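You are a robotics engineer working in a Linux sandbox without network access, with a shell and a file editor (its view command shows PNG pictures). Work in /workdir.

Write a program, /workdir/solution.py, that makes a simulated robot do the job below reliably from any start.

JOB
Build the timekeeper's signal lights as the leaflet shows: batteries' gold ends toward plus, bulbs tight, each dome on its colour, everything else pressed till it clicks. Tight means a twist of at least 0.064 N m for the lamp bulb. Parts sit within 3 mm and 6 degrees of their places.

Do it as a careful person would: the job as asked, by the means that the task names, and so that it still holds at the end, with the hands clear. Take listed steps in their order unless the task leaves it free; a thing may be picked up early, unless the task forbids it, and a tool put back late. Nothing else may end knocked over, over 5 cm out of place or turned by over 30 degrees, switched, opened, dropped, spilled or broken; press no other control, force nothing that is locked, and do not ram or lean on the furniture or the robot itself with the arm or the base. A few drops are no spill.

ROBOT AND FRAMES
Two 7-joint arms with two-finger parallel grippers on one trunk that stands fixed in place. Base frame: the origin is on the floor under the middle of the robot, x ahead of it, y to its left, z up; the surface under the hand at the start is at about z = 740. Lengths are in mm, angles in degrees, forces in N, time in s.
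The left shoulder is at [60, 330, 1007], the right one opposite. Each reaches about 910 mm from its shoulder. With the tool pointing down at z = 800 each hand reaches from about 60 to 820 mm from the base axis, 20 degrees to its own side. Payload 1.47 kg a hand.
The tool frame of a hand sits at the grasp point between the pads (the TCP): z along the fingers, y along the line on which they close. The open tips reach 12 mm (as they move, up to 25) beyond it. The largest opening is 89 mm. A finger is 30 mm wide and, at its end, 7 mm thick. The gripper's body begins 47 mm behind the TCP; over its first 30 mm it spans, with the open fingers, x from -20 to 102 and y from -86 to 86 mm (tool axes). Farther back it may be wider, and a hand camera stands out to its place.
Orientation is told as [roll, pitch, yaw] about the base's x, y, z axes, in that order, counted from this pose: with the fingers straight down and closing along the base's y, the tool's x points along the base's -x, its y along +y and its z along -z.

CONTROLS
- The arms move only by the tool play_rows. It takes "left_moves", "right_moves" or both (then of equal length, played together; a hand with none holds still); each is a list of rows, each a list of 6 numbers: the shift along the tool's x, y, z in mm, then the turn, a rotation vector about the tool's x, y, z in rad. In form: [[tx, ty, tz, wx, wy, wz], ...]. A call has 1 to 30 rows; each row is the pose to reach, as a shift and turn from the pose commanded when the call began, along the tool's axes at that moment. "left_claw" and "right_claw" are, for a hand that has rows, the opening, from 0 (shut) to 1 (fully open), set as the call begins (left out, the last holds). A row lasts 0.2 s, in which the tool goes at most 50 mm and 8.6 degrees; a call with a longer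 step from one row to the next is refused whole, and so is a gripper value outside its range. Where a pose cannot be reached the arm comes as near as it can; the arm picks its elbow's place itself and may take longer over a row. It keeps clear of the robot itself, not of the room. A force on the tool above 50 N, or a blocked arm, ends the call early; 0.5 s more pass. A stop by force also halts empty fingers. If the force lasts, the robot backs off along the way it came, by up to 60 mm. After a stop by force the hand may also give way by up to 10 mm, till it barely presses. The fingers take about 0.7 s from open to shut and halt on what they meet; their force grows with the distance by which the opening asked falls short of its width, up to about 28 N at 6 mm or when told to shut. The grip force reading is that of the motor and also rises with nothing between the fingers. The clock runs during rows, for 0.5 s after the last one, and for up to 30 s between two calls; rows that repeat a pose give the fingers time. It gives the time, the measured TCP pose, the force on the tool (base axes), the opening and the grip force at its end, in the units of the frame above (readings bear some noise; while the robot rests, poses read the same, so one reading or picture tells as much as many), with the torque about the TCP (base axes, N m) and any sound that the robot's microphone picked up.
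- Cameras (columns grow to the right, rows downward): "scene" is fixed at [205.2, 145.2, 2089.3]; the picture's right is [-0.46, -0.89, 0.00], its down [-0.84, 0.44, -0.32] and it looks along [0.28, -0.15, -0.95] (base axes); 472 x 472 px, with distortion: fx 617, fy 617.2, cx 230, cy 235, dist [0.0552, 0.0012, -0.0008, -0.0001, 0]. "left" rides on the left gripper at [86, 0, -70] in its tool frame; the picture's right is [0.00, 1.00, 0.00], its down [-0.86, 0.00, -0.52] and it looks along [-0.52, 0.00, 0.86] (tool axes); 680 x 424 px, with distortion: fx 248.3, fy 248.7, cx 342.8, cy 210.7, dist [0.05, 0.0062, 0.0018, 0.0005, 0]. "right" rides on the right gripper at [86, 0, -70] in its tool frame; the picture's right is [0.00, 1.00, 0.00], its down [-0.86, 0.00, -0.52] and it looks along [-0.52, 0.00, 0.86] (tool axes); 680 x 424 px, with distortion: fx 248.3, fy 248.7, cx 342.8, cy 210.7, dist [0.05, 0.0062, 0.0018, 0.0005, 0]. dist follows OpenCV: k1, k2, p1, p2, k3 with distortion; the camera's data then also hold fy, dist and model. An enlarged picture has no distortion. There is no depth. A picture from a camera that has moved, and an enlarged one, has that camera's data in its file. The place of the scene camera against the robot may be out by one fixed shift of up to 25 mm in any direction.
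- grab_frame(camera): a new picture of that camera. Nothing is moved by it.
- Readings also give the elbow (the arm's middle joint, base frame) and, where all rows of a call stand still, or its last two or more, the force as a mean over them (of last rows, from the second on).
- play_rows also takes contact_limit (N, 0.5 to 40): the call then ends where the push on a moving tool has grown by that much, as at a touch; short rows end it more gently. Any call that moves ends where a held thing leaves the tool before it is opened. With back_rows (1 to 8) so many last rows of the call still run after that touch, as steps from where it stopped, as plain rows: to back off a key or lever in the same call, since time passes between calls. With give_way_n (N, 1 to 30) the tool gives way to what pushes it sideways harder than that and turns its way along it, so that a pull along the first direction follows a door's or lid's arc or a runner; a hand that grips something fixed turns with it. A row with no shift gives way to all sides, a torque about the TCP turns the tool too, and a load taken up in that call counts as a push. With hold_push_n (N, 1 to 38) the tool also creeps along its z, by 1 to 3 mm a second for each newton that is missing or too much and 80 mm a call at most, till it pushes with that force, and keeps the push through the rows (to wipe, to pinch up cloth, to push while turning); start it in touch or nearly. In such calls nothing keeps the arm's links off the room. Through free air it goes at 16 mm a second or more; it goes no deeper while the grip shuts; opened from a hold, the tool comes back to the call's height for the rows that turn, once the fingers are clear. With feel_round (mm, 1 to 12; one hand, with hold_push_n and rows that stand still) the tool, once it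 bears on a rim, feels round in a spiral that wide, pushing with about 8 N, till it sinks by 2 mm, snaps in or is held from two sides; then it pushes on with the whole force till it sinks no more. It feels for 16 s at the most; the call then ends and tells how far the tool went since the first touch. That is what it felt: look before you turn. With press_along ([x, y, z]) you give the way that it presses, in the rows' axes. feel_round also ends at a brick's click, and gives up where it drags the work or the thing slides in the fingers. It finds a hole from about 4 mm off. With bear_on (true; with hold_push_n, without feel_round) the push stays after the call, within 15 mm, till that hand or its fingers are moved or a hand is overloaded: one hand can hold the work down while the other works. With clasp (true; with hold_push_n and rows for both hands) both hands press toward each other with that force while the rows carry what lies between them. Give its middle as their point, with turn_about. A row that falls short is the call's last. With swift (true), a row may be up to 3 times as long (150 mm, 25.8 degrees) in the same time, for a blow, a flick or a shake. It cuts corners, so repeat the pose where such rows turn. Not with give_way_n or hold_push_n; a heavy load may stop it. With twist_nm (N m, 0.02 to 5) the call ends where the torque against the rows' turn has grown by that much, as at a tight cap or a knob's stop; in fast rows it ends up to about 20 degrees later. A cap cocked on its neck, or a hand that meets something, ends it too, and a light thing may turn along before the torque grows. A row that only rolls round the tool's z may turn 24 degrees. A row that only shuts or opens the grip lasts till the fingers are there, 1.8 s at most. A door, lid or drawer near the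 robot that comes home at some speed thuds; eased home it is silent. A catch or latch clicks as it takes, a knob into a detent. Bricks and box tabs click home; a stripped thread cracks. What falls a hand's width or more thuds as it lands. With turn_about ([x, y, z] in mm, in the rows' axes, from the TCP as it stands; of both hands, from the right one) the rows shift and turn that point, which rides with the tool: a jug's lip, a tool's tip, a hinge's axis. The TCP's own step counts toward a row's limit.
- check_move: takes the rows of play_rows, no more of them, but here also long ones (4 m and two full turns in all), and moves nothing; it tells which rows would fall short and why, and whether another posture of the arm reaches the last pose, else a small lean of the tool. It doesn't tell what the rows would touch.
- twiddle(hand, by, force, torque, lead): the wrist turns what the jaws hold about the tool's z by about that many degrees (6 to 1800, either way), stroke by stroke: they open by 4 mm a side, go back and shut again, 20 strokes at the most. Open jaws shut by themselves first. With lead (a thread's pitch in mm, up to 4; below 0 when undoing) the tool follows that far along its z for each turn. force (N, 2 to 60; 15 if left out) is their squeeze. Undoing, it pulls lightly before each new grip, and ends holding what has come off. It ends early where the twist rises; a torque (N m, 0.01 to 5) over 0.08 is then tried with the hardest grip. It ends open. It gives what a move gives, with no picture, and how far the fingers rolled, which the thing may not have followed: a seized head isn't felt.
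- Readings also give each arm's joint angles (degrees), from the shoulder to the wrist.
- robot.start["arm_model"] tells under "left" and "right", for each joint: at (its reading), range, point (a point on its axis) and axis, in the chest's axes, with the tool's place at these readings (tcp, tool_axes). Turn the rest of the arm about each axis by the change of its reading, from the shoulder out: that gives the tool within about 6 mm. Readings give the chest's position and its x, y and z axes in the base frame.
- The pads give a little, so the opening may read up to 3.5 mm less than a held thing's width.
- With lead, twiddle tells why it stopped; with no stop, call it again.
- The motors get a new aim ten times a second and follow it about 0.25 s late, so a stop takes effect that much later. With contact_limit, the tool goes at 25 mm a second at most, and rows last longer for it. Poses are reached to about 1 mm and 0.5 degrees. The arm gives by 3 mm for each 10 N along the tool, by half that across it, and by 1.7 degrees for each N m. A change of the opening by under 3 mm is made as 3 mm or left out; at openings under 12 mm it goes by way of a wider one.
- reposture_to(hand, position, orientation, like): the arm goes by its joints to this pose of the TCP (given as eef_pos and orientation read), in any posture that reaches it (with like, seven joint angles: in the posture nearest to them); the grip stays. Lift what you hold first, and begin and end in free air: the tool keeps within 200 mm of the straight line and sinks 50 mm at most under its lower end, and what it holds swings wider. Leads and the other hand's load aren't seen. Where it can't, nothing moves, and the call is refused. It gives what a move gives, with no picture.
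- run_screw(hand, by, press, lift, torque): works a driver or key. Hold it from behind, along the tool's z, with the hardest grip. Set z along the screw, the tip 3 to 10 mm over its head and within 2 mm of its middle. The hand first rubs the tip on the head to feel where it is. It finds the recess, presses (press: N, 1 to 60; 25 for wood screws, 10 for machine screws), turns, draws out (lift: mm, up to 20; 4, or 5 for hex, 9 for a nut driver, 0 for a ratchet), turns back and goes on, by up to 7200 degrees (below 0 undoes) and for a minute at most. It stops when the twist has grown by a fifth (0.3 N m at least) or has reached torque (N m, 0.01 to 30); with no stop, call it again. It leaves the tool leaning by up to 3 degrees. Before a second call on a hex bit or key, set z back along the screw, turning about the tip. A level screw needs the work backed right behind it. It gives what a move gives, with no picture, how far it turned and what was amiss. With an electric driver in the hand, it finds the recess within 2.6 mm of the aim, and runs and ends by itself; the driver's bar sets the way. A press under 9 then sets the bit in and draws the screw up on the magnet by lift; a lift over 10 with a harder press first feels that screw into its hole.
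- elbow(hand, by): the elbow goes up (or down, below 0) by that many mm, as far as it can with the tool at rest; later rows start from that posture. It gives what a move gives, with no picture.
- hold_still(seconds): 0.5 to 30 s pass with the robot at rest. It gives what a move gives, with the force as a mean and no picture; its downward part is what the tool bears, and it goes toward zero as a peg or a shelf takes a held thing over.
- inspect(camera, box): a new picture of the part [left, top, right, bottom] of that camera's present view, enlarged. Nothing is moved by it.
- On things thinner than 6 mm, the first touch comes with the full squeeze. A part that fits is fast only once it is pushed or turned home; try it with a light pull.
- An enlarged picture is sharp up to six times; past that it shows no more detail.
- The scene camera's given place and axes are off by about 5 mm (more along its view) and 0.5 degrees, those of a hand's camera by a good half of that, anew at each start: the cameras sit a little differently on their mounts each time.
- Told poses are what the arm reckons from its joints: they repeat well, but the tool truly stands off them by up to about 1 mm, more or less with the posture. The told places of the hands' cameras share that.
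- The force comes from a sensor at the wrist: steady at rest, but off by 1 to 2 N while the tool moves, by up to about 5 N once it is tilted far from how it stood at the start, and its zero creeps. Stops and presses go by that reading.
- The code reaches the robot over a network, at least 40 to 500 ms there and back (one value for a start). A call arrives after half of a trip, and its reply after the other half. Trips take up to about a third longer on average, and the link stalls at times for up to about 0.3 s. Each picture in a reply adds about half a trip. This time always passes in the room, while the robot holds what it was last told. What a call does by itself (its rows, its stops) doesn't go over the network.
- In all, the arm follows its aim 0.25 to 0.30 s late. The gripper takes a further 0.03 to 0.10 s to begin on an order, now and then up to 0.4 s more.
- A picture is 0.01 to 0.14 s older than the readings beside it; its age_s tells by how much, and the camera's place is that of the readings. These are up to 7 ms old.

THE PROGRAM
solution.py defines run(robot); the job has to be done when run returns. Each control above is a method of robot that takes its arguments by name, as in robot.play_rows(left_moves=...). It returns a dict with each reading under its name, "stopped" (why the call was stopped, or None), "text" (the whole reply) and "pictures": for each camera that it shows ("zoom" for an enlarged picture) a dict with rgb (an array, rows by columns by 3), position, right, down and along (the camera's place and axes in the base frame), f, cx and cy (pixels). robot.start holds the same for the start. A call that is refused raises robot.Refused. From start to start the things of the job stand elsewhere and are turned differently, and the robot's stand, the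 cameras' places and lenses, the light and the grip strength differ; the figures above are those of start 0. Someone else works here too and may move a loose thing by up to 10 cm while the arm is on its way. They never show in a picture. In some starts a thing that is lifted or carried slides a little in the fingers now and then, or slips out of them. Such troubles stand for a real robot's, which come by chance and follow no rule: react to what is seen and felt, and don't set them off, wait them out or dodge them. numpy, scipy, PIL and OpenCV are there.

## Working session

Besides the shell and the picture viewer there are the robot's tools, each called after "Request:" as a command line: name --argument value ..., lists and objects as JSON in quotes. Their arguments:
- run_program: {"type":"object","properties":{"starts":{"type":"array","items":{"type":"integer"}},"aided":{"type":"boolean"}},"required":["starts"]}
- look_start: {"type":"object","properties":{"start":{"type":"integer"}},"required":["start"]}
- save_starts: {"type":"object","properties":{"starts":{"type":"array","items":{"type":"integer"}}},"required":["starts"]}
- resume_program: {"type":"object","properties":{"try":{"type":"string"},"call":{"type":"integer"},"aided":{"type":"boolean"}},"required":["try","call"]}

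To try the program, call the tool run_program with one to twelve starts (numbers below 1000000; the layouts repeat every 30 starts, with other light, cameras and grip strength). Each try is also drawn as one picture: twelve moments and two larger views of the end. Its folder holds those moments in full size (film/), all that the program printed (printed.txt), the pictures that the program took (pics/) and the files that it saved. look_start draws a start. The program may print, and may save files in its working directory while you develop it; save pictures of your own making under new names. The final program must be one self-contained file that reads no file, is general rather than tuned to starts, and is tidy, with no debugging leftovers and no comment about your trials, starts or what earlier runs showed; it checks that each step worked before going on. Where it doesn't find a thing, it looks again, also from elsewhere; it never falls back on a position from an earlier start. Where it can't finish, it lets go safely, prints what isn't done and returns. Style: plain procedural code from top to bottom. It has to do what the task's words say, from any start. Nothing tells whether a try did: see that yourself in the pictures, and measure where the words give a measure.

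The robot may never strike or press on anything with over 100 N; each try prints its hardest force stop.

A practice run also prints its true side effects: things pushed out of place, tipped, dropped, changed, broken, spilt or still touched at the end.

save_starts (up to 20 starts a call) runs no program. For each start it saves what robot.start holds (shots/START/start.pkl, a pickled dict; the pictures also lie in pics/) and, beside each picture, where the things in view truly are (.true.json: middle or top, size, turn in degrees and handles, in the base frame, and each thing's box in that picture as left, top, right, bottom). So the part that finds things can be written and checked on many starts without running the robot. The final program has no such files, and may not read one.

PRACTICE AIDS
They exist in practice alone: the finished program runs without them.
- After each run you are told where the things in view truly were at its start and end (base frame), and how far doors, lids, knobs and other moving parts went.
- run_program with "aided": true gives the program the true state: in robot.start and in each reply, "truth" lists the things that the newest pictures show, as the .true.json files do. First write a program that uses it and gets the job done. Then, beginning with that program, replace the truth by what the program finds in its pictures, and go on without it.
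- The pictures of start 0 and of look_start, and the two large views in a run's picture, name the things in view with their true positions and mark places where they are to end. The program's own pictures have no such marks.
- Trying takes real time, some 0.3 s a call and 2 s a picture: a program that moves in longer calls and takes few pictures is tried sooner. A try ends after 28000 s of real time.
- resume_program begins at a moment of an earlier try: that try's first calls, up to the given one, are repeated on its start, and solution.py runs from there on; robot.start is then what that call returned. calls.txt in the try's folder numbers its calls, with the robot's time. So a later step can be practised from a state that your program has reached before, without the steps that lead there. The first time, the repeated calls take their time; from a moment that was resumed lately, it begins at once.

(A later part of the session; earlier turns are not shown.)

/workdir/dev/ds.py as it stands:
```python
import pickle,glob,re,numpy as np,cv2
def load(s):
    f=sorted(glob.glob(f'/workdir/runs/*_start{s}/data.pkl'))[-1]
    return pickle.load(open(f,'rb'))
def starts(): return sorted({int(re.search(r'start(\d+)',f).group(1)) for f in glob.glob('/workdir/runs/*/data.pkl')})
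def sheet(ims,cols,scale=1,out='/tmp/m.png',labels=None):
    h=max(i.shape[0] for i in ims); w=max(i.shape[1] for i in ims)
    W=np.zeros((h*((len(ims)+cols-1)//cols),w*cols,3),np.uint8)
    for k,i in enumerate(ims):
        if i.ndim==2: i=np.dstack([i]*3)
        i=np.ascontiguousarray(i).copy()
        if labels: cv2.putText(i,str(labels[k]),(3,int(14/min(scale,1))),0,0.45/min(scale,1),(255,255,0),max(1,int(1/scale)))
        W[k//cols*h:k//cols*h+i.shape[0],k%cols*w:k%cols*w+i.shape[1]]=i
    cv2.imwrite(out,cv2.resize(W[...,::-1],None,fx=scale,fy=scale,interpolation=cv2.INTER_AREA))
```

Request:
run_program --starts '[2,3,8,9,16,18,21,22,28,29,34,44]' --aided true

```text
start 2: the program ran to its end; ended at 96 s after 58 calls; force stops 0; side effects: none; picture: runs/015_start2/film.png
truly, at the start (base frame, mm): signal case middle [573.0, 133.0, 769.0], turned -90.0 degrees; lamp reflector middle [385.0, -41.0, 748.0], turned -87.0 degrees; lamp reflector middle [579.0, -271.0, 748.0], turned 75.0 degrees; lamp reflector middle [675.0, -198.0, 748.0], turned 174.0 degrees; thick battery middle [430.0, 161.0, 753.0], turned 88.0 degrees; thick battery middle [630.0, 319.0, 756.0], turned -179.0 degrees; battery cover middle [494.0, 471.0, 756.0], turned -168.0 degrees; lamp bulb middle [418.0, 71.0, 752.0], turned 130.0 degrees; lamp bulb middle [580.0, -140.0, 752.0], turned 35.0 degrees; lamp bulb middle [727.0, -77.0, 752.0], turned 171.0 degrees; green dome middle [720.0, 155.0, 767.0], turned -2.0 degrees; amber dome middle [709.0, 58.0, 773.0], turned -165.0 degrees; red dome middle [714.0, 249.0, 767.0], turned 117.0 degrees; button cap middle [380.0, 307.0, 750.0], turned -15.0 degrees; bulb holder middle [583.0, -57.0, 750.0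], turned -90.0 degrees; battery rest middle [556.0, 346.0, 745.0], turned -93.0 degrees
truly, at the end (base frame, mm): signal case middle [573.0, 133.0, 769.0], turned -90.0 degrees; lamp reflector middle [385.0, -41.0, 748.0], turned -87.0 degrees; lamp reflector middle [579.0, -271.0, 748.0], turned 75.0 degrees; lamp reflector middle [675.0, -198.0, 748.0], turned 174.0 degrees; thick battery middle [430.0, 161.0, 753.0], turned 88.0 degrees; thick battery middle [630.0, 319.0, 756.0], turned -179.0 degrees; battery cover middle [494.0, 471.0, 756.0], turned -168.0 degrees; lamp bulb middle [418.0, 71.0, 752.0], turned 130.0 degrees; lamp bulb middle [580.0, -140.0, 752.0], turned 35.0 degrees; lamp bulb middle [727.0, -77.0, 752.0], turned 171.0 degrees; green dome middle [720.0, 155.0, 767.0], turned -2.0 degrees; amber dome middle [709.0, 58.0, 773.0], turned -165.0 degrees; red dome middle [714.0, 249.0, 767.0], turned 117.0 degrees; button cap middle [380.0, 307.0, 750.0], turned -15.0 degrees; bulb holder middle [583.0, -57.0, 750.0], turned -90.0 degrees; battery rest middle [556.0, 346.0, 745.0], turned -93.0 degrees

start 3: the program ran to its end; ended at 66 s after 56 calls; force stops 0; side effects: none; picture: runs/015_start3/film.png
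truly, at the start (base frame, mm): signal case middle [607.0, -18.0, 769.0], turned -84.0 degrees; lamp reflector middle [543.0, -277.0, 748.0], turned 153.0 degrees; lamp reflector middle [758.0, -350.0, 748.0], turned -101.0 degrees; lamp reflector middle [471.0, -256.0, 748.0], turned 44.0 degrees; thick battery middle [459.0, 31.0, 753.0], turned -65.0 degrees; thick battery middle [761.0, 160.0, 753.0], turned 13.0 degrees; battery cover middle [677.0, 397.0, 756.0], turned 168.0 degrees; lamp bulb middle [786.0, 14.0, 752.0], turned -18.0 degrees; lamp bulb middle [446.0, -169.0, 752.0], turned -96.0 degrees; lamp bulb middle [684.0, -267.0, 752.0], turned 55.0 degrees; green dome middle [781.0, -69.0, 773.0], turned -172.0 degrees; amber dome middle [773.0, -177.0, 767.0], turned -77.0 degrees; red dome middle [752.0, 320.0, 767.0], turned 4.0 degrees; button cap middle [548.0, 269.0, 750.0], turned -10.0 degrees; battery rest middle [598.0, 178.0, 745.0], turned -90.0 degrees; bulb holder middle [633.0, -207.0, 750.0], turned -90.0 degrees
truly, at the end (base frame, mm): signal case middle [607.0, -18.0, 769.0], turned -84.0 degrees; lamp reflector middle [543.0, -277.0, 748.0], turned 153.0 degrees; lamp reflector middle [758.0, -350.0, 748.0], turned -101.0 degrees; lamp reflector middle [471.0, -256.0, 748.0], turned 44.0 degrees; thick battery middle [459.0, 31.0, 753.0], turned -65.0 degrees; thick battery middle [761.0, 160.0, 753.0], turned 13.0 degrees; battery cover middle [677.0, 397.0, 756.0], turned 168.0 degrees; lamp bulb middle [786.0, 14.0, 752.0], turned -18.0 degrees; lamp bulb middle [446.0, -169.0, 752.0], turned -96.0 degrees; lamp bulb middle [684.0, -267.0, 752.0], turned 55.0 degrees; green dome middle [781.0, -69.0, 773.0], turned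 -172.0 degrees; amber dome middle [773.0, -177.0, 767.0], turned -77.0 degrees; red dome middle [752.0, 320.0, 767.0], turned 4.0 degrees; button cap middle [548.0, 269.0, 750.0], turned -10.0 degrees; bulb holder middle [633.0, -207.0, 750.0], turned -90.0 degrees; blue club t-shirt middle [488.0, 684.0, 781.0], its own corners (two of the hem, then the upper outer ends) [[352.0, 728.0, 742.0], [488.0, 702.0, 741.0], [402.0, 607.0, 743.0], [418.0, 763.0, 741.0]], the middle of its top edge [628.0, 675.0, 749.0], 13% lying open

start 8: the program ran to its end; ended at 77 s after 59 calls; force stops 0; side effects: none; picture: runs/015_start8/film.png
truly, at the start (base frame, mm): signal case middle [562.0, 177.0, 769.0], turned -178.0 degrees; lamp reflector middle [619.0, -144.0, 748.0], turned 84.0 degrees; lamp reflector middle [666.0, -214.0, 748.0], turned 80.0 degrees; lamp reflector middle [546.0, -156.0, 748.0], turned -23.0 degrees; thick battery middle [568.0, 62.0, 753.0], turned 170.0 degrees; thick battery middle [696.0, 492.0, 753.0], turned -7.0 degrees; battery cover middle [586.0, 520.0, 756.0], turned -71.0 degrees; lamp bulb middle [760.0, -137.0, 752.0], turned -11.0 degrees; lamp bulb middle [765.0, -55.0, 752.0], turned 131.0 degrees; lamp bulb middle [546.0, -250.0, 752.0], turned 136.0 degrees; green dome middle [434.0, 23.0, 767.0], turned -73.0 degrees; amber dome middle [654.0, 33.0, 767.0], turned 57.0 degrees; red dome middle [795.0, 368.0, 767.0], turned -5.0 degrees; button cap middle [659.0, 417.0, 750.0], turned 75.0 degrees; bulb holder middle [633.0, -57.0, 750.0], turned -90.0 degrees; battery rest middle [598.0, 328.0, 745.0], turned -90.0 degrees
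truly, at the end (base frame, mm): signal case middle [562.0, 177.0, 769.0], turned -178.0 degrees; lamp reflector middle [619.0, -144.0, 748.0], turned 84.0 degrees; lamp reflector middle [666.0, -214.0, 748.0], turned 80.0 degrees; lamp reflector middle [546.0, -156.0, 748.0], turned -23.0 degrees; thick battery middle [568.0, 62.0, 753.0], turned 170.0 degrees; thick battery middle [696.0, 492.0, 753.0], turned -7.0 degrees; battery cover middle [586.0, 520.0, 756.0], turned -71.0 degrees; lamp bulb middle [760.0, -137.0, 752.0], turned -11.0 degrees; lamp bulb middle [765.0, -55.0, 752.0], turned 131.0 degrees; lamp bulb middle [546.0, -250.0, 752.0], turned 136.0 degrees; green dome middle [434.0, 23.0, 767.0], turned -73.0 degrees; amber dome middle [654.0, 33.0, 767.0], turned 57.0 degrees; red dome middle [795.0, 368.0, 767.0], turned -5.0 degrees; button cap middle [659.0, 417.0, 750.0], turned 75.0 degrees; bulb holder middle [633.0, -57.0, 750.0], turned -90.0 degrees; leaflet middle [929.0, 100.0, 873.0], turned -87.0 degrees

start 9: the program ran to its end; ended at 82 s after 57 calls; force stops 0; side effects: none; picture: runs/015_start9/film.png
truly, at the start (base frame, mm): signal case middle [673.0, 83.0, 769.0], turned -90.0 degrees; lamp reflector middle [555.0, -49.0, 748.0], turned 83.0 degrees; lamp reflector middle [811.0, 21.0, 748.0], turned 80.0 degrees; lamp reflector middle [639.0, -276.0, 748.0], turned 150.0 degrees; thick battery middle [598.0, 473.0, 753.0], turned 123.0 degrees; thick battery middle [513.0, 249.0, 753.0], turned 161.0 degrees; battery cover middle [665.0, 378.0, 756.0], turned 20.0 degrees; lamp bulb middle [529.0, 141.0, 752.0], turned 145.0 degrees; lamp bulb middle [822.0, -78.0, 752.0], turned -68.0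 degrees; lamp bulb middle [488.0, -157.0, 752.0], turned -157.0 degrees; green dome middle [454.0, 85.0, 767.0], turned 86.0 degrees; amber dome middle [751.0, -244.0, 767.0], turned 166.0 degrees; red dome middle [915.0, 339.0, 767.0], turned -174.0 degrees; button cap middle [752.0, 302.0, 750.0], turned -5.0 degrees; bulb holder middle [683.0, -107.0, 750.0], turned -90.0 degrees; battery rest middle [648.0, 278.0, 745.0], turned -90.0 degrees
truly, at the end (base frame, mm): signal case middle [673.0, 83.0, 769.0], turned -90.0 degrees; lamp reflector middle [555.0, -49.0, 748.0], turned 83.0 degrees; lamp reflector middle [811.0, 21.0, 748.0], turned 80.0 degrees; lamp reflector middle [639.0, -276.0, 748.0], turned 150.0 degrees; thick battery middle [598.0, 473.0, 753.0], turned 123.0 degrees; thick battery middle [513.0, 249.0, 753.0], turned 161.0 degrees; battery cover middle [665.0, 378.0, 756.0], turned 20.0 degrees; lamp bulb middle [529.0, 141.0, 752.0], turned 145.0 degrees; lamp bulb middle [822.0, -78.0, 752.0], turned -68.0 degrees; lamp bulb middle [488.0, -157.0, 752.0], turned -157.0 degrees; green dome middle [454.0, 85.0, 767.0], turned 86.0 degrees; amber dome middle [751.0, -244.0, 767.0], turned 166.0 degrees; red dome middle [915.0, 339.0, 767.0], turned -174.0 degrees; button cap middle [752.0, 302.0, 750.0], turned -5.0 degrees; bulb holder middle [683.0, -107.0, 750.0], turned -90.0 degrees; blue club t-shirt middle [538.0, 784.0, 781.0], its own corners (two of the hem, then the upper outer ends) [[402.0, 828.0, 742.0], [538.0, 802.0, 741.0], [452.0, 707.0, 743.0], [468.0, 863.0, 741.0]], the middle of its top edge [678.0, 775.0, 749.0], 13% lying open

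start 16: the program ran to its end; ended at 86 s after 55 calls; force stops 0; side effects: none; picture: runs/015_start16/film.png
truly, at the start (base frame, mm): signal case middle [623.0, -17.0, 769.0], turned -90.0 degrees; lamp reflector middle [384.0, -195.0, 748.0], turned 21.0 degrees; lamp reflector middle [468.0, -111.0, 748.0], turned 8.0 degrees; lamp reflector middle [691.0, -374.0, 748.0], turned -112.0 degrees; thick battery middle [596.0, 233.0, 753.0], turned 20.0 degrees; thick battery middle [436.0, 40.0, 753.0], turned 94.0 degrees; battery cover middle [746.0, 355.0, 756.0], turned -79.0 degrees; lamp bulb middle [614.0, -369.0, 752.0], turned -58.0 degrees; lamp bulb middle [495.0, -8.0, 752.0], turned 94.0 degrees; lamp bulb middle [436.0, -44.0, 752.0], turned 22.0 degrees; green dome middle [786.0, 11.0, 773.0], turned -167.0 degrees; amber dome middle [819.0, -257.0, 767.0], turned 0.0 degrees; red dome middle [751.0, 183.0, 767.0], turned -61.0 degrees; button cap middle [418.0, 180.0, 750.0], turned 134.0 degrees; bulb holder middle [633.0, -207.0, 750.0], turned -90.0 degrees; battery rest middle [598.0, 178.0, 745.0], turned -90.0 degrees
truly, at the end (base frame, mm): signal case middle [623.0, -17.0, 769.0], turned -90.0 degrees; lamp reflector middle [384.0, -195.0, 748.0], turned 21.0 degrees; lamp reflector middle [468.0, -111.0, 748.0], turned 8.0 degrees; lamp reflector middle [691.0, -374.0, 748.0], turned -112.0 degrees; thick battery middle [596.0, 233.0, 753.0], turned 20.0 degrees; thick battery middle [436.0, 40.0, 753.0], turned 94.0 degrees; battery cover middle [746.0, 355.0, 756.0], turned -79.0 degrees; lamp bulb middle [614.0, -369.0, 752.0], turned -58.0 degrees; lamp bulb middle [495.0, -8.0, 752.0], turned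 94.0 degrees; lamp bulb middle [436.0, -44.0, 752.0], turned 22.0 degrees; green dome middle [786.0, 11.0, 773.0], turned -167.0 degrees; amber dome middle [819.0, -257.0, 767.0], turned 0.0 degrees; red dome middle [751.0, 183.0, 767.0], turned -61.0 degrees; button cap middle [418.0, 180.0, 750.0], turned 134.0 degrees; bulb holder middle [633.0, -207.0, 750.0], turned -90.0 degrees; blue club t-shirt middle [488.0, 684.0, 781.0], its own corners (two of the hem, then the upper outer ends) [[352.0, 728.0, 742.0], [488.0, 702.0, 741.0], [402.0, 607.0, 743.0], [418.0, 763.0, 741.0]], the middle of its top edge [628.0, 675.0, 749.0], 13% lying open

start 18: the program ran to its end; ended at 73 s after 59 calls; force stops 0; side effects: none; picture: runs/015_start18/film.png
truly, at the start (base frame, mm): signal case middle [428.0, -68.0, 769.0], turned -86.0 degrees; lamp reflector middle [688.0, -395.0, 748.0], turned -83.0 degrees; lamp reflector middle [606.0, -123.0, 748.0], turned 72.0 degrees; lamp reflector middle [740.0, -285.0, 748.0], turned -159.0 degrees; thick battery middle [703.0, 127.0, 753.0], turned -34.0 degrees; thick battery middle [596.0, -45.0, 753.0], turned 65.0 degrees; battery cover middle [527.0, 316.0, 756.0], turned -86.0 degrees; lamp bulb middle [677.0, -173.0, 752.0], turned 74.0 degrees; lamp bulb middle [597.0, -387.0, 752.0], turned -32.0 degrees; lamp bulb middle [739.0, -159.0, 752.0], turned -90.0 degrees; green dome middle [724.0, -45.0, 767.0], turned -98.0 degrees; amber dome middle [709.0, 39.0, 767.0], turned 114.0 degrees; red dome middle [792.0, 245.0, 767.0], turned 126.0 degrees; button cap middle [558.0, 35.0, 750.0], turned 96.0 degrees; battery rest middle [548.0, 128.0, 745.0], turned -90.0 degrees; bulb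 holder middle [583.0, -257.0, 750.0], turned -90.0 degrees
truly, at the end (base frame, mm): signal case middle [428.0, -68.0, 769.0], turned -86.0 degrees; lamp reflector middle [688.0, -395.0, 748.0], turned -83.0 degrees; lamp reflector middle [606.0, -123.0, 748.0], turned 72.0 degrees; lamp reflector middle [740.0, -285.0, 748.0], turned -159.0 degrees; thick battery middle [703.0, 127.0, 753.0], turned -34.0 degrees; thick battery middle [596.0, -45.0, 753.0], turned 65.0 degrees; battery cover middle [527.0, 316.0, 756.0], turned -86.0 degrees; lamp bulb middle [677.0, -173.0, 752.0], turned 74.0 degrees; lamp bulb middle [597.0, -387.0, 752.0], turned -32.0 degrees; lamp bulb middle [739.0, -159.0, 752.0], turned -90.0 degrees; green dome middle [724.0, -45.0, 767.0], turned -98.0 degrees; amber dome middle [709.0, 39.0, 767.0], turned 114.0 degrees; red dome middle [792.0, 245.0, 767.0], turned 126.0 degrees; button cap middle [558.0, 35.0, 750.0], turned 96.0 degrees; bulb holder middle [583.0, -257.0, 750.0], turned -90.0 degrees; battery rest middle [548.0, 128.0, 745.0], turned -90.0 degrees

start 21: the program ran to its end; ended at 69 s after 52 calls; force stops 0; side effects: none; picture: runs/015_start21/film.png
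truly, at the start (base frame, mm): signal case middle [670.0, 121.0, 769.0], turned -88.0 degrees; lamp reflector middle [598.0, -256.0, 748.0], turned -83.0 degrees; lamp reflector middle [852.0, -126.0, 748.0], turned -35.0 degrees; lamp reflector middle [544.0, -15.0, 748.0], turned -73.0 degrees; thick battery middle [674.0, 449.0, 753.0], turned 111.0 degrees; thick battery middle [821.0, 128.0, 753.0], turned -55.0 degrees; battery cover middle [790.0, 320.0, 756.0], turned -159.0 degrees; lamp bulb middle [540.0, 173.0, 752.0], turned -104.0 degrees; lamp bulb middle [472.0, 118.0, 752.0], turned 118.0 degrees; lamp bulb middle [485.0, -80.0, 752.0], turned -3.0 degrees; green dome middle [763.0, 438.0, 767.0], turned 161.0 degrees; amber dome middle [415.0, 7.0, 767.0], turned -62.0 degrees; red dome middle [454.0, 279.0, 767.0], turned 80.0 degrees; button cap middle [552.0, 342.0, 750.0], turned 15.0 degrees; battery rest middle [648.0, 328.0, 745.0], turned -90.0 degrees; bulb holder middle [683.0, -57.0, 750.0], turned -90.0 degrees
truly, at the end (base frame, mm): signal case middle [670.0, 121.0, 769.0], turned -88.0 degrees; lamp reflector middle [598.0, -256.0, 748.0], turned -83.0 degrees; lamp reflector middle [852.0, -126.0, 748.0], turned -35.0 degrees; lamp reflector middle [544.0, -15.0, 748.0], turned -73.0 degrees; thick battery middle [674.0, 449.0, 753.0], turned 111.0 degrees; thick battery middle [821.0, 128.0, 753.0], turned -55.0 degrees; battery cover middle [790.0, 320.0, 756.0], turned -159.0 degrees; lamp bulb middle [540.0, 173.0, 752.0], turned -104.0 degrees; lamp bulb middle [472.0, 118.0, 752.0], turned 118.0 degrees; lamp bulb middle [485.0, -80.0, 752.0], turned -3.0 degrees; green dome middle [763.0, 438.0, 767.0], turned 161.0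 degrees; amber dome middle [415.0, 7.0, 767.0], turned -62.0 degrees; red dome middle [454.0, 279.0, 767.0], turned 80.0 degrees; button cap middle [552.0, 342.0, 750.0], turned 15.0 degrees; bulb holder middle [683.0, -57.0, 750.0], turned -90.0 degrees; battery rest middle [648.0, 328.0, 745.0], turned -90.0 degrees
cal no place to look from
cal no place to look from

start 22: the program ran to its end; ended at 90 s after 58 calls; force stops 0; side effects: none; picture: runs/015_start22/film.png
truly, at the start (base frame, mm): signal case middle [573.0, -67.0, 769.0], turned -90.0 degrees; lamp reflector middle [416.0, -311.0, 748.0], turned 14.0 degrees; lamp reflector middle [571.0, -385.0, 748.0], turned -58.0 degrees; lamp reflector middle [443.0, -224.0, 748.0], turned 12.0 degrees; thick battery middle [530.0, 143.0, 758.0], turned -83.0 degrees; thick battery middle [689.0, -32.0, 753.0], turned -105.0 degrees; battery cover middle [728.0, 297.0, 756.0], turned 11.0 degrees; lamp bulb middle [720.0, -109.0, 752.0], turned 173.0 degrees; lamp bulb middle [770.0, -306.0, 752.0], turned 46.0 degrees; lamp bulb middle [347.0, -250.0, 752.0], turned -93.0 degrees; green dome middle [435.0, -127.0, 767.0], turned 170.0 degrees; amber dome middle [741.0, -206.0, 767.0], turned 27.0 degrees; red dome middle [742.0, 92.0, 767.0], turned 5.0 degrees; button cap middle [663.0, 175.0, 750.0], turned -27.0 degrees; battery rest middle [498.0, 166.0, 745.0], turned -88.0 degrees; bulb holder middle [583.0, -257.0, 750.0], turned -90.0 degrees
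truly, at the end (base frame, mm): signal case middle [573.0, -67.0, 769.0], turned -90.0 degrees; lamp reflector middle [416.0, -311.0, 748.0], turned 14.0 degrees; lamp reflector middle [571.0, -385.0, 748.0], turned -58.0 degrees; lamp reflector middle [443.0, -224.0, 748.0], turned 12.0 degrees; thick battery middle [530.0, 143.0, 758.0], turned -83.0 degrees; thick battery middle [689.0, -32.0, 753.0], turned -105.0 degrees; battery cover middle [728.0, 297.0, 756.0], turned 11.0 degrees; lamp bulb middle [720.0, -109.0, 752.0], turned 173.0 degrees; lamp bulb middle [770.0, -306.0, 752.0], turned 46.0 degrees; lamp bulb middle [347.0, -250.0, 752.0], turned -93.0 degrees; green dome middle [435.0, -127.0, 767.0], turned 170.0 degrees; amber dome middle [741.0, -206.0, 767.0], turned 27.0 degrees; red dome middle [742.0, 92.0, 767.0], turned 5.0 degrees; button cap middle [663.0, 175.0, 750.0], turned -27.0 degrees; bulb holder middle [583.0, -257.0, 750.0], turned -90.0 degrees; blue club t-shirt middle [438.0, 634.0, 781.0], its own corners (two of the hem, then the upper outer ends) [[302.0, 678.0, 742.0], [438.0, 652.0, 741.0], [352.0, 557.0, 743.0], [368.0, 713.0, 741.0]], the middle of its top edge [578.0, 625.0, 749.0], 13% lying open

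start 28: the program ran to its end; ended at 88 s after 57 calls; force stops 0; side effects: none; picture: runs/015_start28/film.png
truly, at the start (base frame, mm): signal case middle [523.0, 64.0, 769.0], turned -8.0 degrees; lamp reflector middle [417.0, -158.0, 748.0], turned 12.0 degrees; lamp reflector middle [524.0, -81.0, 748.0], turned -60.0 degrees; lamp reflector middle [668.0, -321.0, 748.0], turned -20.0 degrees; thick battery middle [505.0, 228.0, 756.0], turned -169.0 degrees; thick battery middle [395.0, 344.0, 753.0], turned -38.0 degrees; battery cover middle [516.0, 430.0, 756.0], turned -18.0 degrees; lamp bulb middle [727.0, -74.0, 752.0], turned 151.0 degrees; lamp bulb middle [539.0, -373.0, 752.0], turned 94.0 degrees; lamp bulb middle [629.0, -240.0, 752.0], turned -177.0 degrees; green dome middle [721.0, 21.0, 767.0], turned -31.0 degrees; amber dome middle [757.0, -213.0, 767.0], turned -37.0 degrees; red dome middle [729.0, 145.0, 767.0], turned 60.0 degrees; button cap middle [728.0, 313.0, 750.0], turned -82.0 degrees; bulb holder middle [583.0, -157.0, 750.0], turned -90.0 degrees; battery rest middle [579.0, 216.0, 745.0], turned -90.0 degrees
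truly, at the end (base frame, mm): signal case middle [523.0, 64.0, 769.0], turned -8.0 degrees; lamp reflector middle [417.0, -158.0, 748.0], turned 12.0 degrees; lamp reflector middle [524.0, -81.0, 748.0], turned -60.0 degrees; lamp reflector middle [668.0, -321.0, 748.0], turned -20.0 degrees; thick battery middle [505.0, 228.0, 756.0], turned -169.0 degrees; thick battery middle [395.0, 344.0, 753.0], turned -38.0 degrees; battery cover middle [516.0, 430.0, 756.0], turned -18.0 degrees; lamp bulb middle [727.0, -74.0, 752.0], turned 151.0 degrees; lamp bulb middle [539.0, -373.0, 752.0], turned 94.0 degrees; lamp bulb middle [629.0, -240.0, 752.0], turned -177.0 degrees; green dome middle [721.0, 21.0, 767.0], turned -31.0 degrees; amber dome middle [757.0, -213.0, 767.0], turned -37.0 degrees; red dome middle [729.0, 145.0, 767.0], turned 60.0 degrees; button cap middle [728.0, 313.0, 750.0], turned -82.0 degrees; bulb holder middle [583.0, -157.0, 750.0], turned -90.0 degrees; blue club t-shirt middle [438.0, 734.0, 781.0], its own corners (two of the hem, then the upper outer ends) [[302.0, 778.0, 742.0], [438.0, 752.0, 741.0], [352.0, 657.0, 743.0], [368.0, 813.0, 741.0]], the middle of its top edge [578.0, 725.0, 749.0], 13% lying open

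start 29: the program ran to its end; ended at 93 s after 56 calls; force stops 0; side effects: none; picture: runs/015_start29/film.png
truly, at the start (base frame, mm): signal case middle [580.0, 49.0, 769.0], turned 1.0 degrees; lamp reflector middle [806.0, -25.0, 748.0], turned -167.0 degrees; lamp reflector middle [578.0, -233.0, 748.0], turned 164.0 degrees; lamp reflector middle [667.0, -180.0, 748.0], turned -173.0 degrees; thick battery middle [607.0, 346.0, 753.0], turned -10.0 degrees; thick battery middle [488.0, 265.0, 753.0], turned -36.0 degrees; battery cover middle [578.0, 181.0, 756.0], turned -9.0 degrees; lamp bulb middle [732.0, -257.0, 752.0], turned -161.0 degrees; lamp bulb middle [476.0, -200.0, 752.0], turned 107.0 degrees; lamp bulb middle [482.0, -103.0, 752.0], turned 7.0 degrees; green dome middle [765.0, 290.0, 767.0], turned 159.0 degrees; amber dome middle [829.0, -193.0, 767.0], turned -166.0 degrees; red dome middle [774.0, 144.0, 767.0], turned -108.0 degrees; button cap middle [693.0, 402.0, 750.0], turned 29.0 degrees; battery rest middle [598.0, 278.0, 745.0], turned -90.0 degrees; column foot middle [558.0, -842.0, 745.0], turned 180.0 degrees
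truly, at the end (base frame, mm): signal case middle [580.0, 49.0, 769.0], turned 1.0 degrees; lamp reflector middle [806.0, -25.0, 748.0], turned -167.0 degrees; lamp reflector middle [578.0, -233.0, 748.0], turned 164.0 degrees; lamp reflector middle [667.0, -180.0, 748.0], turned -173.0 degrees; thick battery middle [607.0, 346.0, 753.0], turned -10.0 degrees; thick battery middle [488.0, 265.0, 753.0], turned -36.0 degrees; battery cover middle [578.0, 181.0, 756.0], turned -9.0 degrees; lamp bulb middle [732.0, -257.0, 752.0], turned -161.0 degrees; lamp bulb middle [476.0, -200.0, 752.0], turned 107.0 degrees; lamp bulb middle [482.0, -103.0, 752.0], turned 7.0 degrees; green dome middle [765.0, 290.0, 767.0], turned 159.0 degrees; amber dome middle [829.0, -193.0, 767.0], turned -166.0 degrees; red dome middle [774.0, 144.0, 767.0], turned -108.0 degrees; button cap middle [693.0, 402.0, 750.0], turned 29.0 degrees; bulb holder middle [633.0, -107.0, 750.0], turned -90.0 degrees; battery rest middle [598.0, 278.0, 745.0], turned -90.0 degrees

start 34: the program ran to its end; ended at 82 s after 60 calls; force stops 0; side effects: none; picture: runs/015_start34/film.png
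truly, at the start (base frame, mm): signal case middle [572.0, 19.0, 769.0], turned -92.0 degrees; lamp reflector middle [516.0, -323.0, 748.0], turned 139.0 degrees; lamp reflector middle [480.0, -239.0, 748.0], turned 176.0 degrees; lamp reflector middle [595.0, -341.0, 748.0], turned 66.0 degrees; thick battery middle [363.0, 184.0, 753.0], turned -115.0 degrees; thick battery middle [674.0, 282.0, 753.0], turned 2.0 degrees; battery cover middle [426.0, 422.0, 756.0], turned 147.0 degrees; lamp bulb middle [413.0, -69.0, 752.0], turned 118.0 degrees; lamp bulb middle [383.0, -4.0, 752.0], turned -21.0 degrees; lamp bulb middle [455.0, -97.0, 752.0], turned 94.0 degrees; green dome middle [716.0, 202.0, 767.0], turned 119.0 degrees; amber dome middle [765.0, -228.0, 767.0], turned 172.0 degrees; red dome middle [727.0, 11.0, 767.0], turned 115.0 degrees; button cap middle [358.0, 77.0, 750.0], turned 15.0 degrees; bulb holder middle [583.0, -157.0, 750.0], turned -90.0 degrees; battery rest middle [548.0, 228.0, 745.0], turned -90.0 degrees
truly, at the end (base frame, mm): signal case middle [572.0, 19.0, 769.0], turned -92.0 degrees; lamp reflector middle [516.0, -323.0, 748.0], turned 139.0 degrees; lamp reflector middle [480.0, -239.0, 748.0], turned 176.0 degrees; lamp reflector middle [595.0, -341.0, 748.0], turned 66.0 degrees; thick battery middle [363.0, 184.0, 753.0], turned -115.0 degrees; thick battery middle [674.0, 282.0, 753.0], turned 2.0 degrees; battery cover middle [426.0, 422.0, 756.0], turned 147.0 degrees; lamp bulb middle [413.0, -69.0, 752.0], turned 118.0 degrees; lamp bulb middle [383.0, -4.0, 752.0], turned -21.0 degrees; lamp bulb middle [455.0, -97.0, 752.0], turned 94.0 degrees; green dome middle [716.0, 202.0, 767.0], turned 119.0 degrees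; amber dome middle [765.0, -228.0, 767.0], turned 172.0 degrees; red dome middle [727.0, 11.0, 767.0], turned 115.0 degrees; button cap middle [358.0, 77.0, 750.0], turned 15.0 degrees; bulb holder middle [583.0, -157.0, 750.0], turned -90.0 degrees; blue club t-shirt middle [438.0, 734.0, 781.0], its own corners (two of the hem, then the upper outer ends) [[302.0, 778.0, 742.0], [438.0, 752.0, 741.0], [352.0, 657.0, 743.0], [368.0, 813.0, 741.0]], the middle of its top edge [578.0, 725.0, 749.0], 13% lying open

start 44: the program ran to its end; ended at 74 s after 59 calls; force stops 0; side effects: none; picture: runs/015_start44/film.png
truly, at the start (base frame, mm): signal case middle [584.0, -25.0, 769.0], turned -89.0 degrees; lamp reflector middle [718.0, -332.0, 748.0], turned -92.0 degrees; lamp reflector middle [737.0, -219.0, 748.0], turned 70.0 degrees; lamp reflector middle [541.0, -299.0, 748.0], turned 17.0 degrees; thick battery middle [434.0, 221.0, 753.0], turned 80.0 degrees; thick battery middle [711.0, 53.0, 753.0], turned 117.0 degrees; battery cover middle [758.0, 272.0, 756.0], turned 78.0 degrees; lamp bulb middle [619.0, -432.0, 752.0], turned -93.0 degrees; lamp bulb middle [316.0, -89.0, 752.0], turned 169.0 degrees; lamp bulb middle [447.0, -278.0, 752.0], turned -107.0 degrees; green dome middle [717.0, -20.0, 773.0], turned -176.0 degrees; amber dome middle [720.0, -135.0, 773.0], turned 172.0 degrees; red dome middle [437.0, 21.0, 767.0], turned 127.0 degrees; button cap middle [485.0, 273.0, 750.0], turned -176.0 degrees; bulb holder middle [583.0, -207.0, 750.0], turned -90.0 degrees; battery rest middle [548.0, 178.0, 745.0], turned -90.0 degrees
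truly, at the end (base frame, mm): signal case middle [584.0, -25.0, 769.0], turned -89.0 degrees; lamp reflector middle [718.0, -332.0, 748.0], turned -92.0 degrees; lamp reflector middle [737.0, -219.0, 748.0], turned 70.0 degrees; lamp reflector middle [541.0, -299.0, 748.0], turned 17.0 degrees; thick battery middle [434.0, 221.0, 753.0], turned 80.0 degrees; thick battery middle [711.0, 53.0, 753.0], turned 117.0 degrees; battery cover middle [758.0, 272.0, 756.0], turned 78.0 degrees; lamp bulb middle [619.0, -432.0, 752.0], turned -93.0 degrees; lamp bulb middle [316.0, -89.0, 752.0], turned 169.0 degrees; lamp bulb middle [447.0, -278.0, 752.0], turned -107.0 degrees; green dome middle [717.0, -20.0, 773.0], turned -176.0 degrees; amber dome middle [720.0, -135.0, 773.0], turned 172.0 degrees; red dome middle [437.0, 21.0, 767.0], turned 127.0 degrees; button cap middle [485.0, 273.0, 750.0], turned -176.0 degrees; bulb holder middle [583.0, -207.0, 750.0], turned -90.0 degrees; blue club t-shirt middle [438.0, 684.0, 781.0], its own corners (two of the hem, then the upper outer ends) [[302.0, 728.0, 742.0], [438.0, 702.0, 741.0], [352.0, 607.0, 743.0], [368.0, 763.0, 741.0]], the middle of its top edge [578.0, 675.0, 749.0], 13% lying open
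```

```bash
cd /workdir; python3 - <<'E'
import sys; sys.path.insert(0,'/workdir/dev')
from ds import *
print('\n'.join(load(9)['LOG']))
E
```

```text
survey right [ 357. -229. 1069.] [18.4, -45.8, 3.3, 142.4, -3.8, 68.4, 21.9] 8
survey right [ 526. -230. 1069.] [15.0, -12.8, -1.2, 118.5, -4.7, 58.9, 15.6] 12
survey right [ 697. -230. 1069.] [12.0, 21.2, -2.9, 77.5, -1.5, 65.8, 9.8] 14
survey left [ 356.  229. 1069.] [18.6, -45.8, 3.2, 142.3, -3.9, 68.5, 22.0] 19
survey left [ 527.  230. 1069.] [15.2, -12.5, -1.4, 118.2, -4.8, 58.9, 15.7] 21
survey left [ 696.  230. 1069.] [12.2, 20.8, -3.2, 78.1, -1.5, 65.2, 9.9] 24
cal left [698. 140. 874.] [5.5, 38.8, 8.2, 80.9, 15.5, 54.7, -77.5] 27
cal left [664. 120. 944.] [14.4, 21.8, 3.2, 98.3, 9.3, 42.9, -29.6] 30
cal left [662.  46. 874.] [36.3, 39.1, -8.3, 80.6, -15.4, 54.9, 77.8] 33
look left [424.  35. 872.] [49.8, 10.7, -3.4, 120.5, -21.4, 56.3, 119.5] 36
look left [753.  21. 854.] [28.0, 54.5, -3.6, 59.6, -7.0, 48.9, 30.2] 39
look left [471. 142. 858.] [26.3, -1.8, -0.9, 145.2, -23.8, 20.7, 46.8] 42
look left [463. 220. 859.] [20.9, -6.2, -1.8, 147.4, -30.8, 29.5, 74.9] 44
look left [702. 272. 856.] [13.6, 31.1, -6.9, 98.7, -13.8, 36.4, 48.4] 46
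look left [846. 299. 858.] [11.6, 56.8, -10.5, 59.7, -15.2, 40.0, 47.4] 49
look left [636. 328. 862.] [12.4, 22.1, -8.0, 109.6, -21.4, 42.2, 80.4] 51
look left [598. 415. 859.] [3.6, 21.1, -6.9, 109.8, -21.6, 50.4, 101.4] 53
cal right [656. 110. 874.] [38.1, 62.5, 10.1, 39.8, -28.3, 73.2, 77.1] 60
cal right [651.  70. 944.] [38.3, 37.6, -3.2, 73.8, -7.3, 51.5, 27.3] 62
cal right [710.  25. 874.] [20.0, 62.5, 9.1, 40.0, 10.4, 71.4, -71.7] 66
look right [ 668. -327.  853.] [-10.4, 42.9, 7.5, 73.9, 11.1, 74.8, -128.5] 69
look right [ 751. -302.  873.] [-7.8, 53.9, 7.9, 53.9, 13.2, 74.0, -97.1] 72
look right [ 793. -129.  858.] [8.8, 60.7, 6.2, 46.9, 10.4, 60.3, -53.0] 75
look right [ 517. -207.  858.] [3.0, 13.9, 5.0, 118.6, 20.0, 56.6, -124.6] 78
look right [ 584. -100.  854.] [10.2, 29.8, 8.4, 96.7, 17.1, 59.1, -111.8] 82
```

```bash
cd /workdir; ls; ls src dev; wc -l src/* ; cat dev/build.sh; cat src/10_core.py
```

```text
__pycache__
dev
pics
runs
shots
solution.py
src
start0
dev:
base.py
build.sh
collect.py
drawlay.py
ds.py
geo1.py
geo2.py
geo3.py
kin0.py
lay.py
mont.py
off.py
t_ik.py

src:
10_core.py
20_shapes.py
30_motion.py
40_camera.py
  139 src/10_core.py
  126 src/20_shapes.py
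  143 src/30_motion.py
   83 src/40_camera.py
  491 total
#!/bin/bash
# usage: build.sh [extra files]  -> solution.py
cd /workdir; cat src/[1-9]*.py "$@" > solution.py; python3 -m py_compile solution.py
"""Builds the timekeeper's signal lights in the order of the leaflet.

The hand cameras survey the table and are calibrated on the case's coloured rings. Each part is then
found by fitting its outline, taken with a planned grip, checked in the hand and put in its seat.
Lengths are in mm, angles in degrees and forces in N.
"""
import math

import cv2
import numpy as np
from scipy.optimize import least_squares
from scipy.spatial.transform import Rotation

HANDS = ("left", "right")
UP = np.array([0.0, 0.0, 1.0])
FINGERS_DOWN = np.diag([-1.0, 1.0, -1.0])
CAMERA_AT = np.array([86.0, 0.0, -70.0])
CAMERA_PITCH = 31.1
FULL_OPENING = 88.7
TABLE = 740.0
DECK = TABLE + 38.0

link = {}       # the robot
reading = {}    # its newest readings
aim = {}        # per hand, the pose last commanded
arm = {}        # per hand, the arm's joints with all angles at zero
mount = {}      # per hand, the correction of its camera's place
held = {}       # per hand, the part that it holds and that part's pose in the tool's frame
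world = {"parts": [], "blocks": [], "case": None, "clicks": 0}


class Setback(Exception):
    """A step did not work out and may be tried again."""


# ---------------------------------------------------------------- geometry

def turn(axis, degrees):
    return Rotation.from_rotvec(np.multiply.outer(np.radians(degrees), np.asarray(axis, float))).as_matrix()


def unit(v):
    return v / np.maximum(np.linalg.norm(v, axis=-1, keepdims=True), 1e-9)


def heading_of(v):
    return math.degrees(math.atan2(v[1], v[0]))


def angle_between(a, b):
    return np.degrees(np.arccos(np.clip(np.sum(unit(a) * unit(b), axis=-1), -1, 1)))


def rotation_between(A, B):
    return math.degrees(Rotation.from_matrix(A.T @ B).magnitude())


def tilted(heading, tilt):
    """Tool axes with the camera's side toward that heading and raised by that tilt."""
    return turn(UP, heading) @ turn([0, -1, 0], tilt) @ np.diag([1.0, -1.0, -1.0])


def compose(a, b):
    """Poses are pairs of a place and axes; b is given in the frame of a."""
    return a[0] + a[1] @ b[0], a[1] @ b[1]


def invert(a):
    return -a[1].T @ a[0], a[1].T


def place(pose, points):
    return pose[0] + np.asarray(points, float) @ pose[1].T


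def raised(pose, height):
    return pose[0] + UP * height, pose[1]


# ---------------------------------------------------------------- kinematics

def read_arm(hand, start):
    model = start["arm_model"][hand]
    points, axes = np.array(model["point"], float), unit(np.array(model["axis"], float))
    tcp, tool = np.array(model["tcp"], float), np.array(model["tool_axes"], float).T
    for j in range(7):
        back = turn(axes[j], -model["at"][j])
        points[j + 1:] = (points[j + 1:] - points[j]) @ back.T + points[j]
        axes[j + 1:] = axes[j + 1:] @ back.T
        tcp, tool = back @ (tcp - points[j]) + points[j], back @ tool
    chest = np.array(start["chest position"], float), np.array(start["chest axes"], float).T
    axes = axes @ chest[1].T
    low, high = np.array(model["range"], float).T + [[6], [-6]]
    low[3] = 26
    arm[hand] = dict(points=place(chest, points), axes=axes, tool=compose(chest, (tcp, tool)), low=low, high=high,
                     skew=np.array([np.cross(np.eye(3), a) for a in axes]))


def forward(hand, joints):
    """For rows of joint angles: the tool's places and axes, and the joints' places and axes."""
    model, angles = arm[hand], np.radians(joints)
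    R, t = np.tile(np.eye(3), (len(angles), 1, 1)), np.zeros((len(angles), 3))
    points, axes = np.empty((2, len(angles), 7, 3))
    for j, skew in enumerate(model["skew"]):
        points[:, j], axes[:, j] = R @ model["points"][j] + t, R @ model["axes"][j]
        angle = angles[:, j, None, None]
        R = R @ (np.eye(3) + np.sin(angle) * skew + (1 - np.cos(angle)) * (skew @ skew))
        t = points[:, j] - R @ model["points"][j]
    return R @ model["tool"][0] + t, R @ model["tool"][1], points, axes


def inverse(hand, p, R, like=None):
    """Joint angles for rows of tool poses, with the elbow up, and a cost that is infinite out of reach."""
    model = arm[hand]
    wrist = p - 200 * R[:, :, 2] - model["points"][0]
    joints = np.tile([0.0, 20, 0, 90, 0, 60, 0], (len(p), 1))
    joints[:, 0] = np.degrees(np.arctan2(wrist[:, 1], wrist[:, 0])) * model["axes"][0][2]
    if like is not None:
        joints[:, :6] = like[:6]
    for step in range(36):
        at, axes, points, spins = forward(hand, joints)
        error = np.hstack([(p - at) / 300, R[:, :, 2] - axes[:, :, 2]])
        J = np.concatenate([np.cross(spins, at[:, None] - points) / 300, np.cross(spins, axes[:, None, :, 2])], 2)
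        J = J[:, :6].transpose(0, 2, 1)
        drift = -np.radians(joints[:, :6]) * [0, 0, 0.4, 0, 0.25, 0] * (step < 24 and like is None)
        damped = J @ J.transpose(0, 2, 1) + (2e-3 if step < 24 else 2e-4) * np.eye(6)
        rest = np.linalg.solve(damped, error[:, :, None] - J @ drift[:, :, None])
        change = drift + (J.transpose(0, 2, 1) @ rest)[:, :, 0]
        change *= np.minimum(1, 0.35 / np.maximum(np.abs(change).max(1, keepdims=True), 1e-9))
        joints[:, :6] = np.clip(joints[:, :6] + np.degrees(change), model["low"][:6], model["high"][:6])
    at, axes, _, spins = forward(hand, joints)
    joints[:, 6] = np.degrees(np.arctan2(np.sum(np.cross(axes[:, :, 0], R[:, :, 0]) * spins[:, 6], 1),
                                         np.sum(axes[:, :, 0] * R[:, :, 0], 1)))
    miss = np.linalg.norm(p - at, axis=1) + 3 * angle_between(axes[:, :, 2], R[:, :, 2])
    size = np.abs(joints)
    cost = (np.maximum(45 - joints[:, 3], 0) * 0.6 + np.maximum(joints[:, 3] - 148, 0) * 1.5
            + np.maximum(size[:, 6] - 130, 0) * 0.4 + np.maximum(size[:, 4] - 45, 0) * 0.3 + size[:, 2] * 0.1)
    usable = (miss < 0.7) & (size[:, 6] < model["high"][6]) & (size[:, 4] < 110) & (joints[:, 3] < 166)
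    return joints, np.where(usable, cost, np.inf)
```

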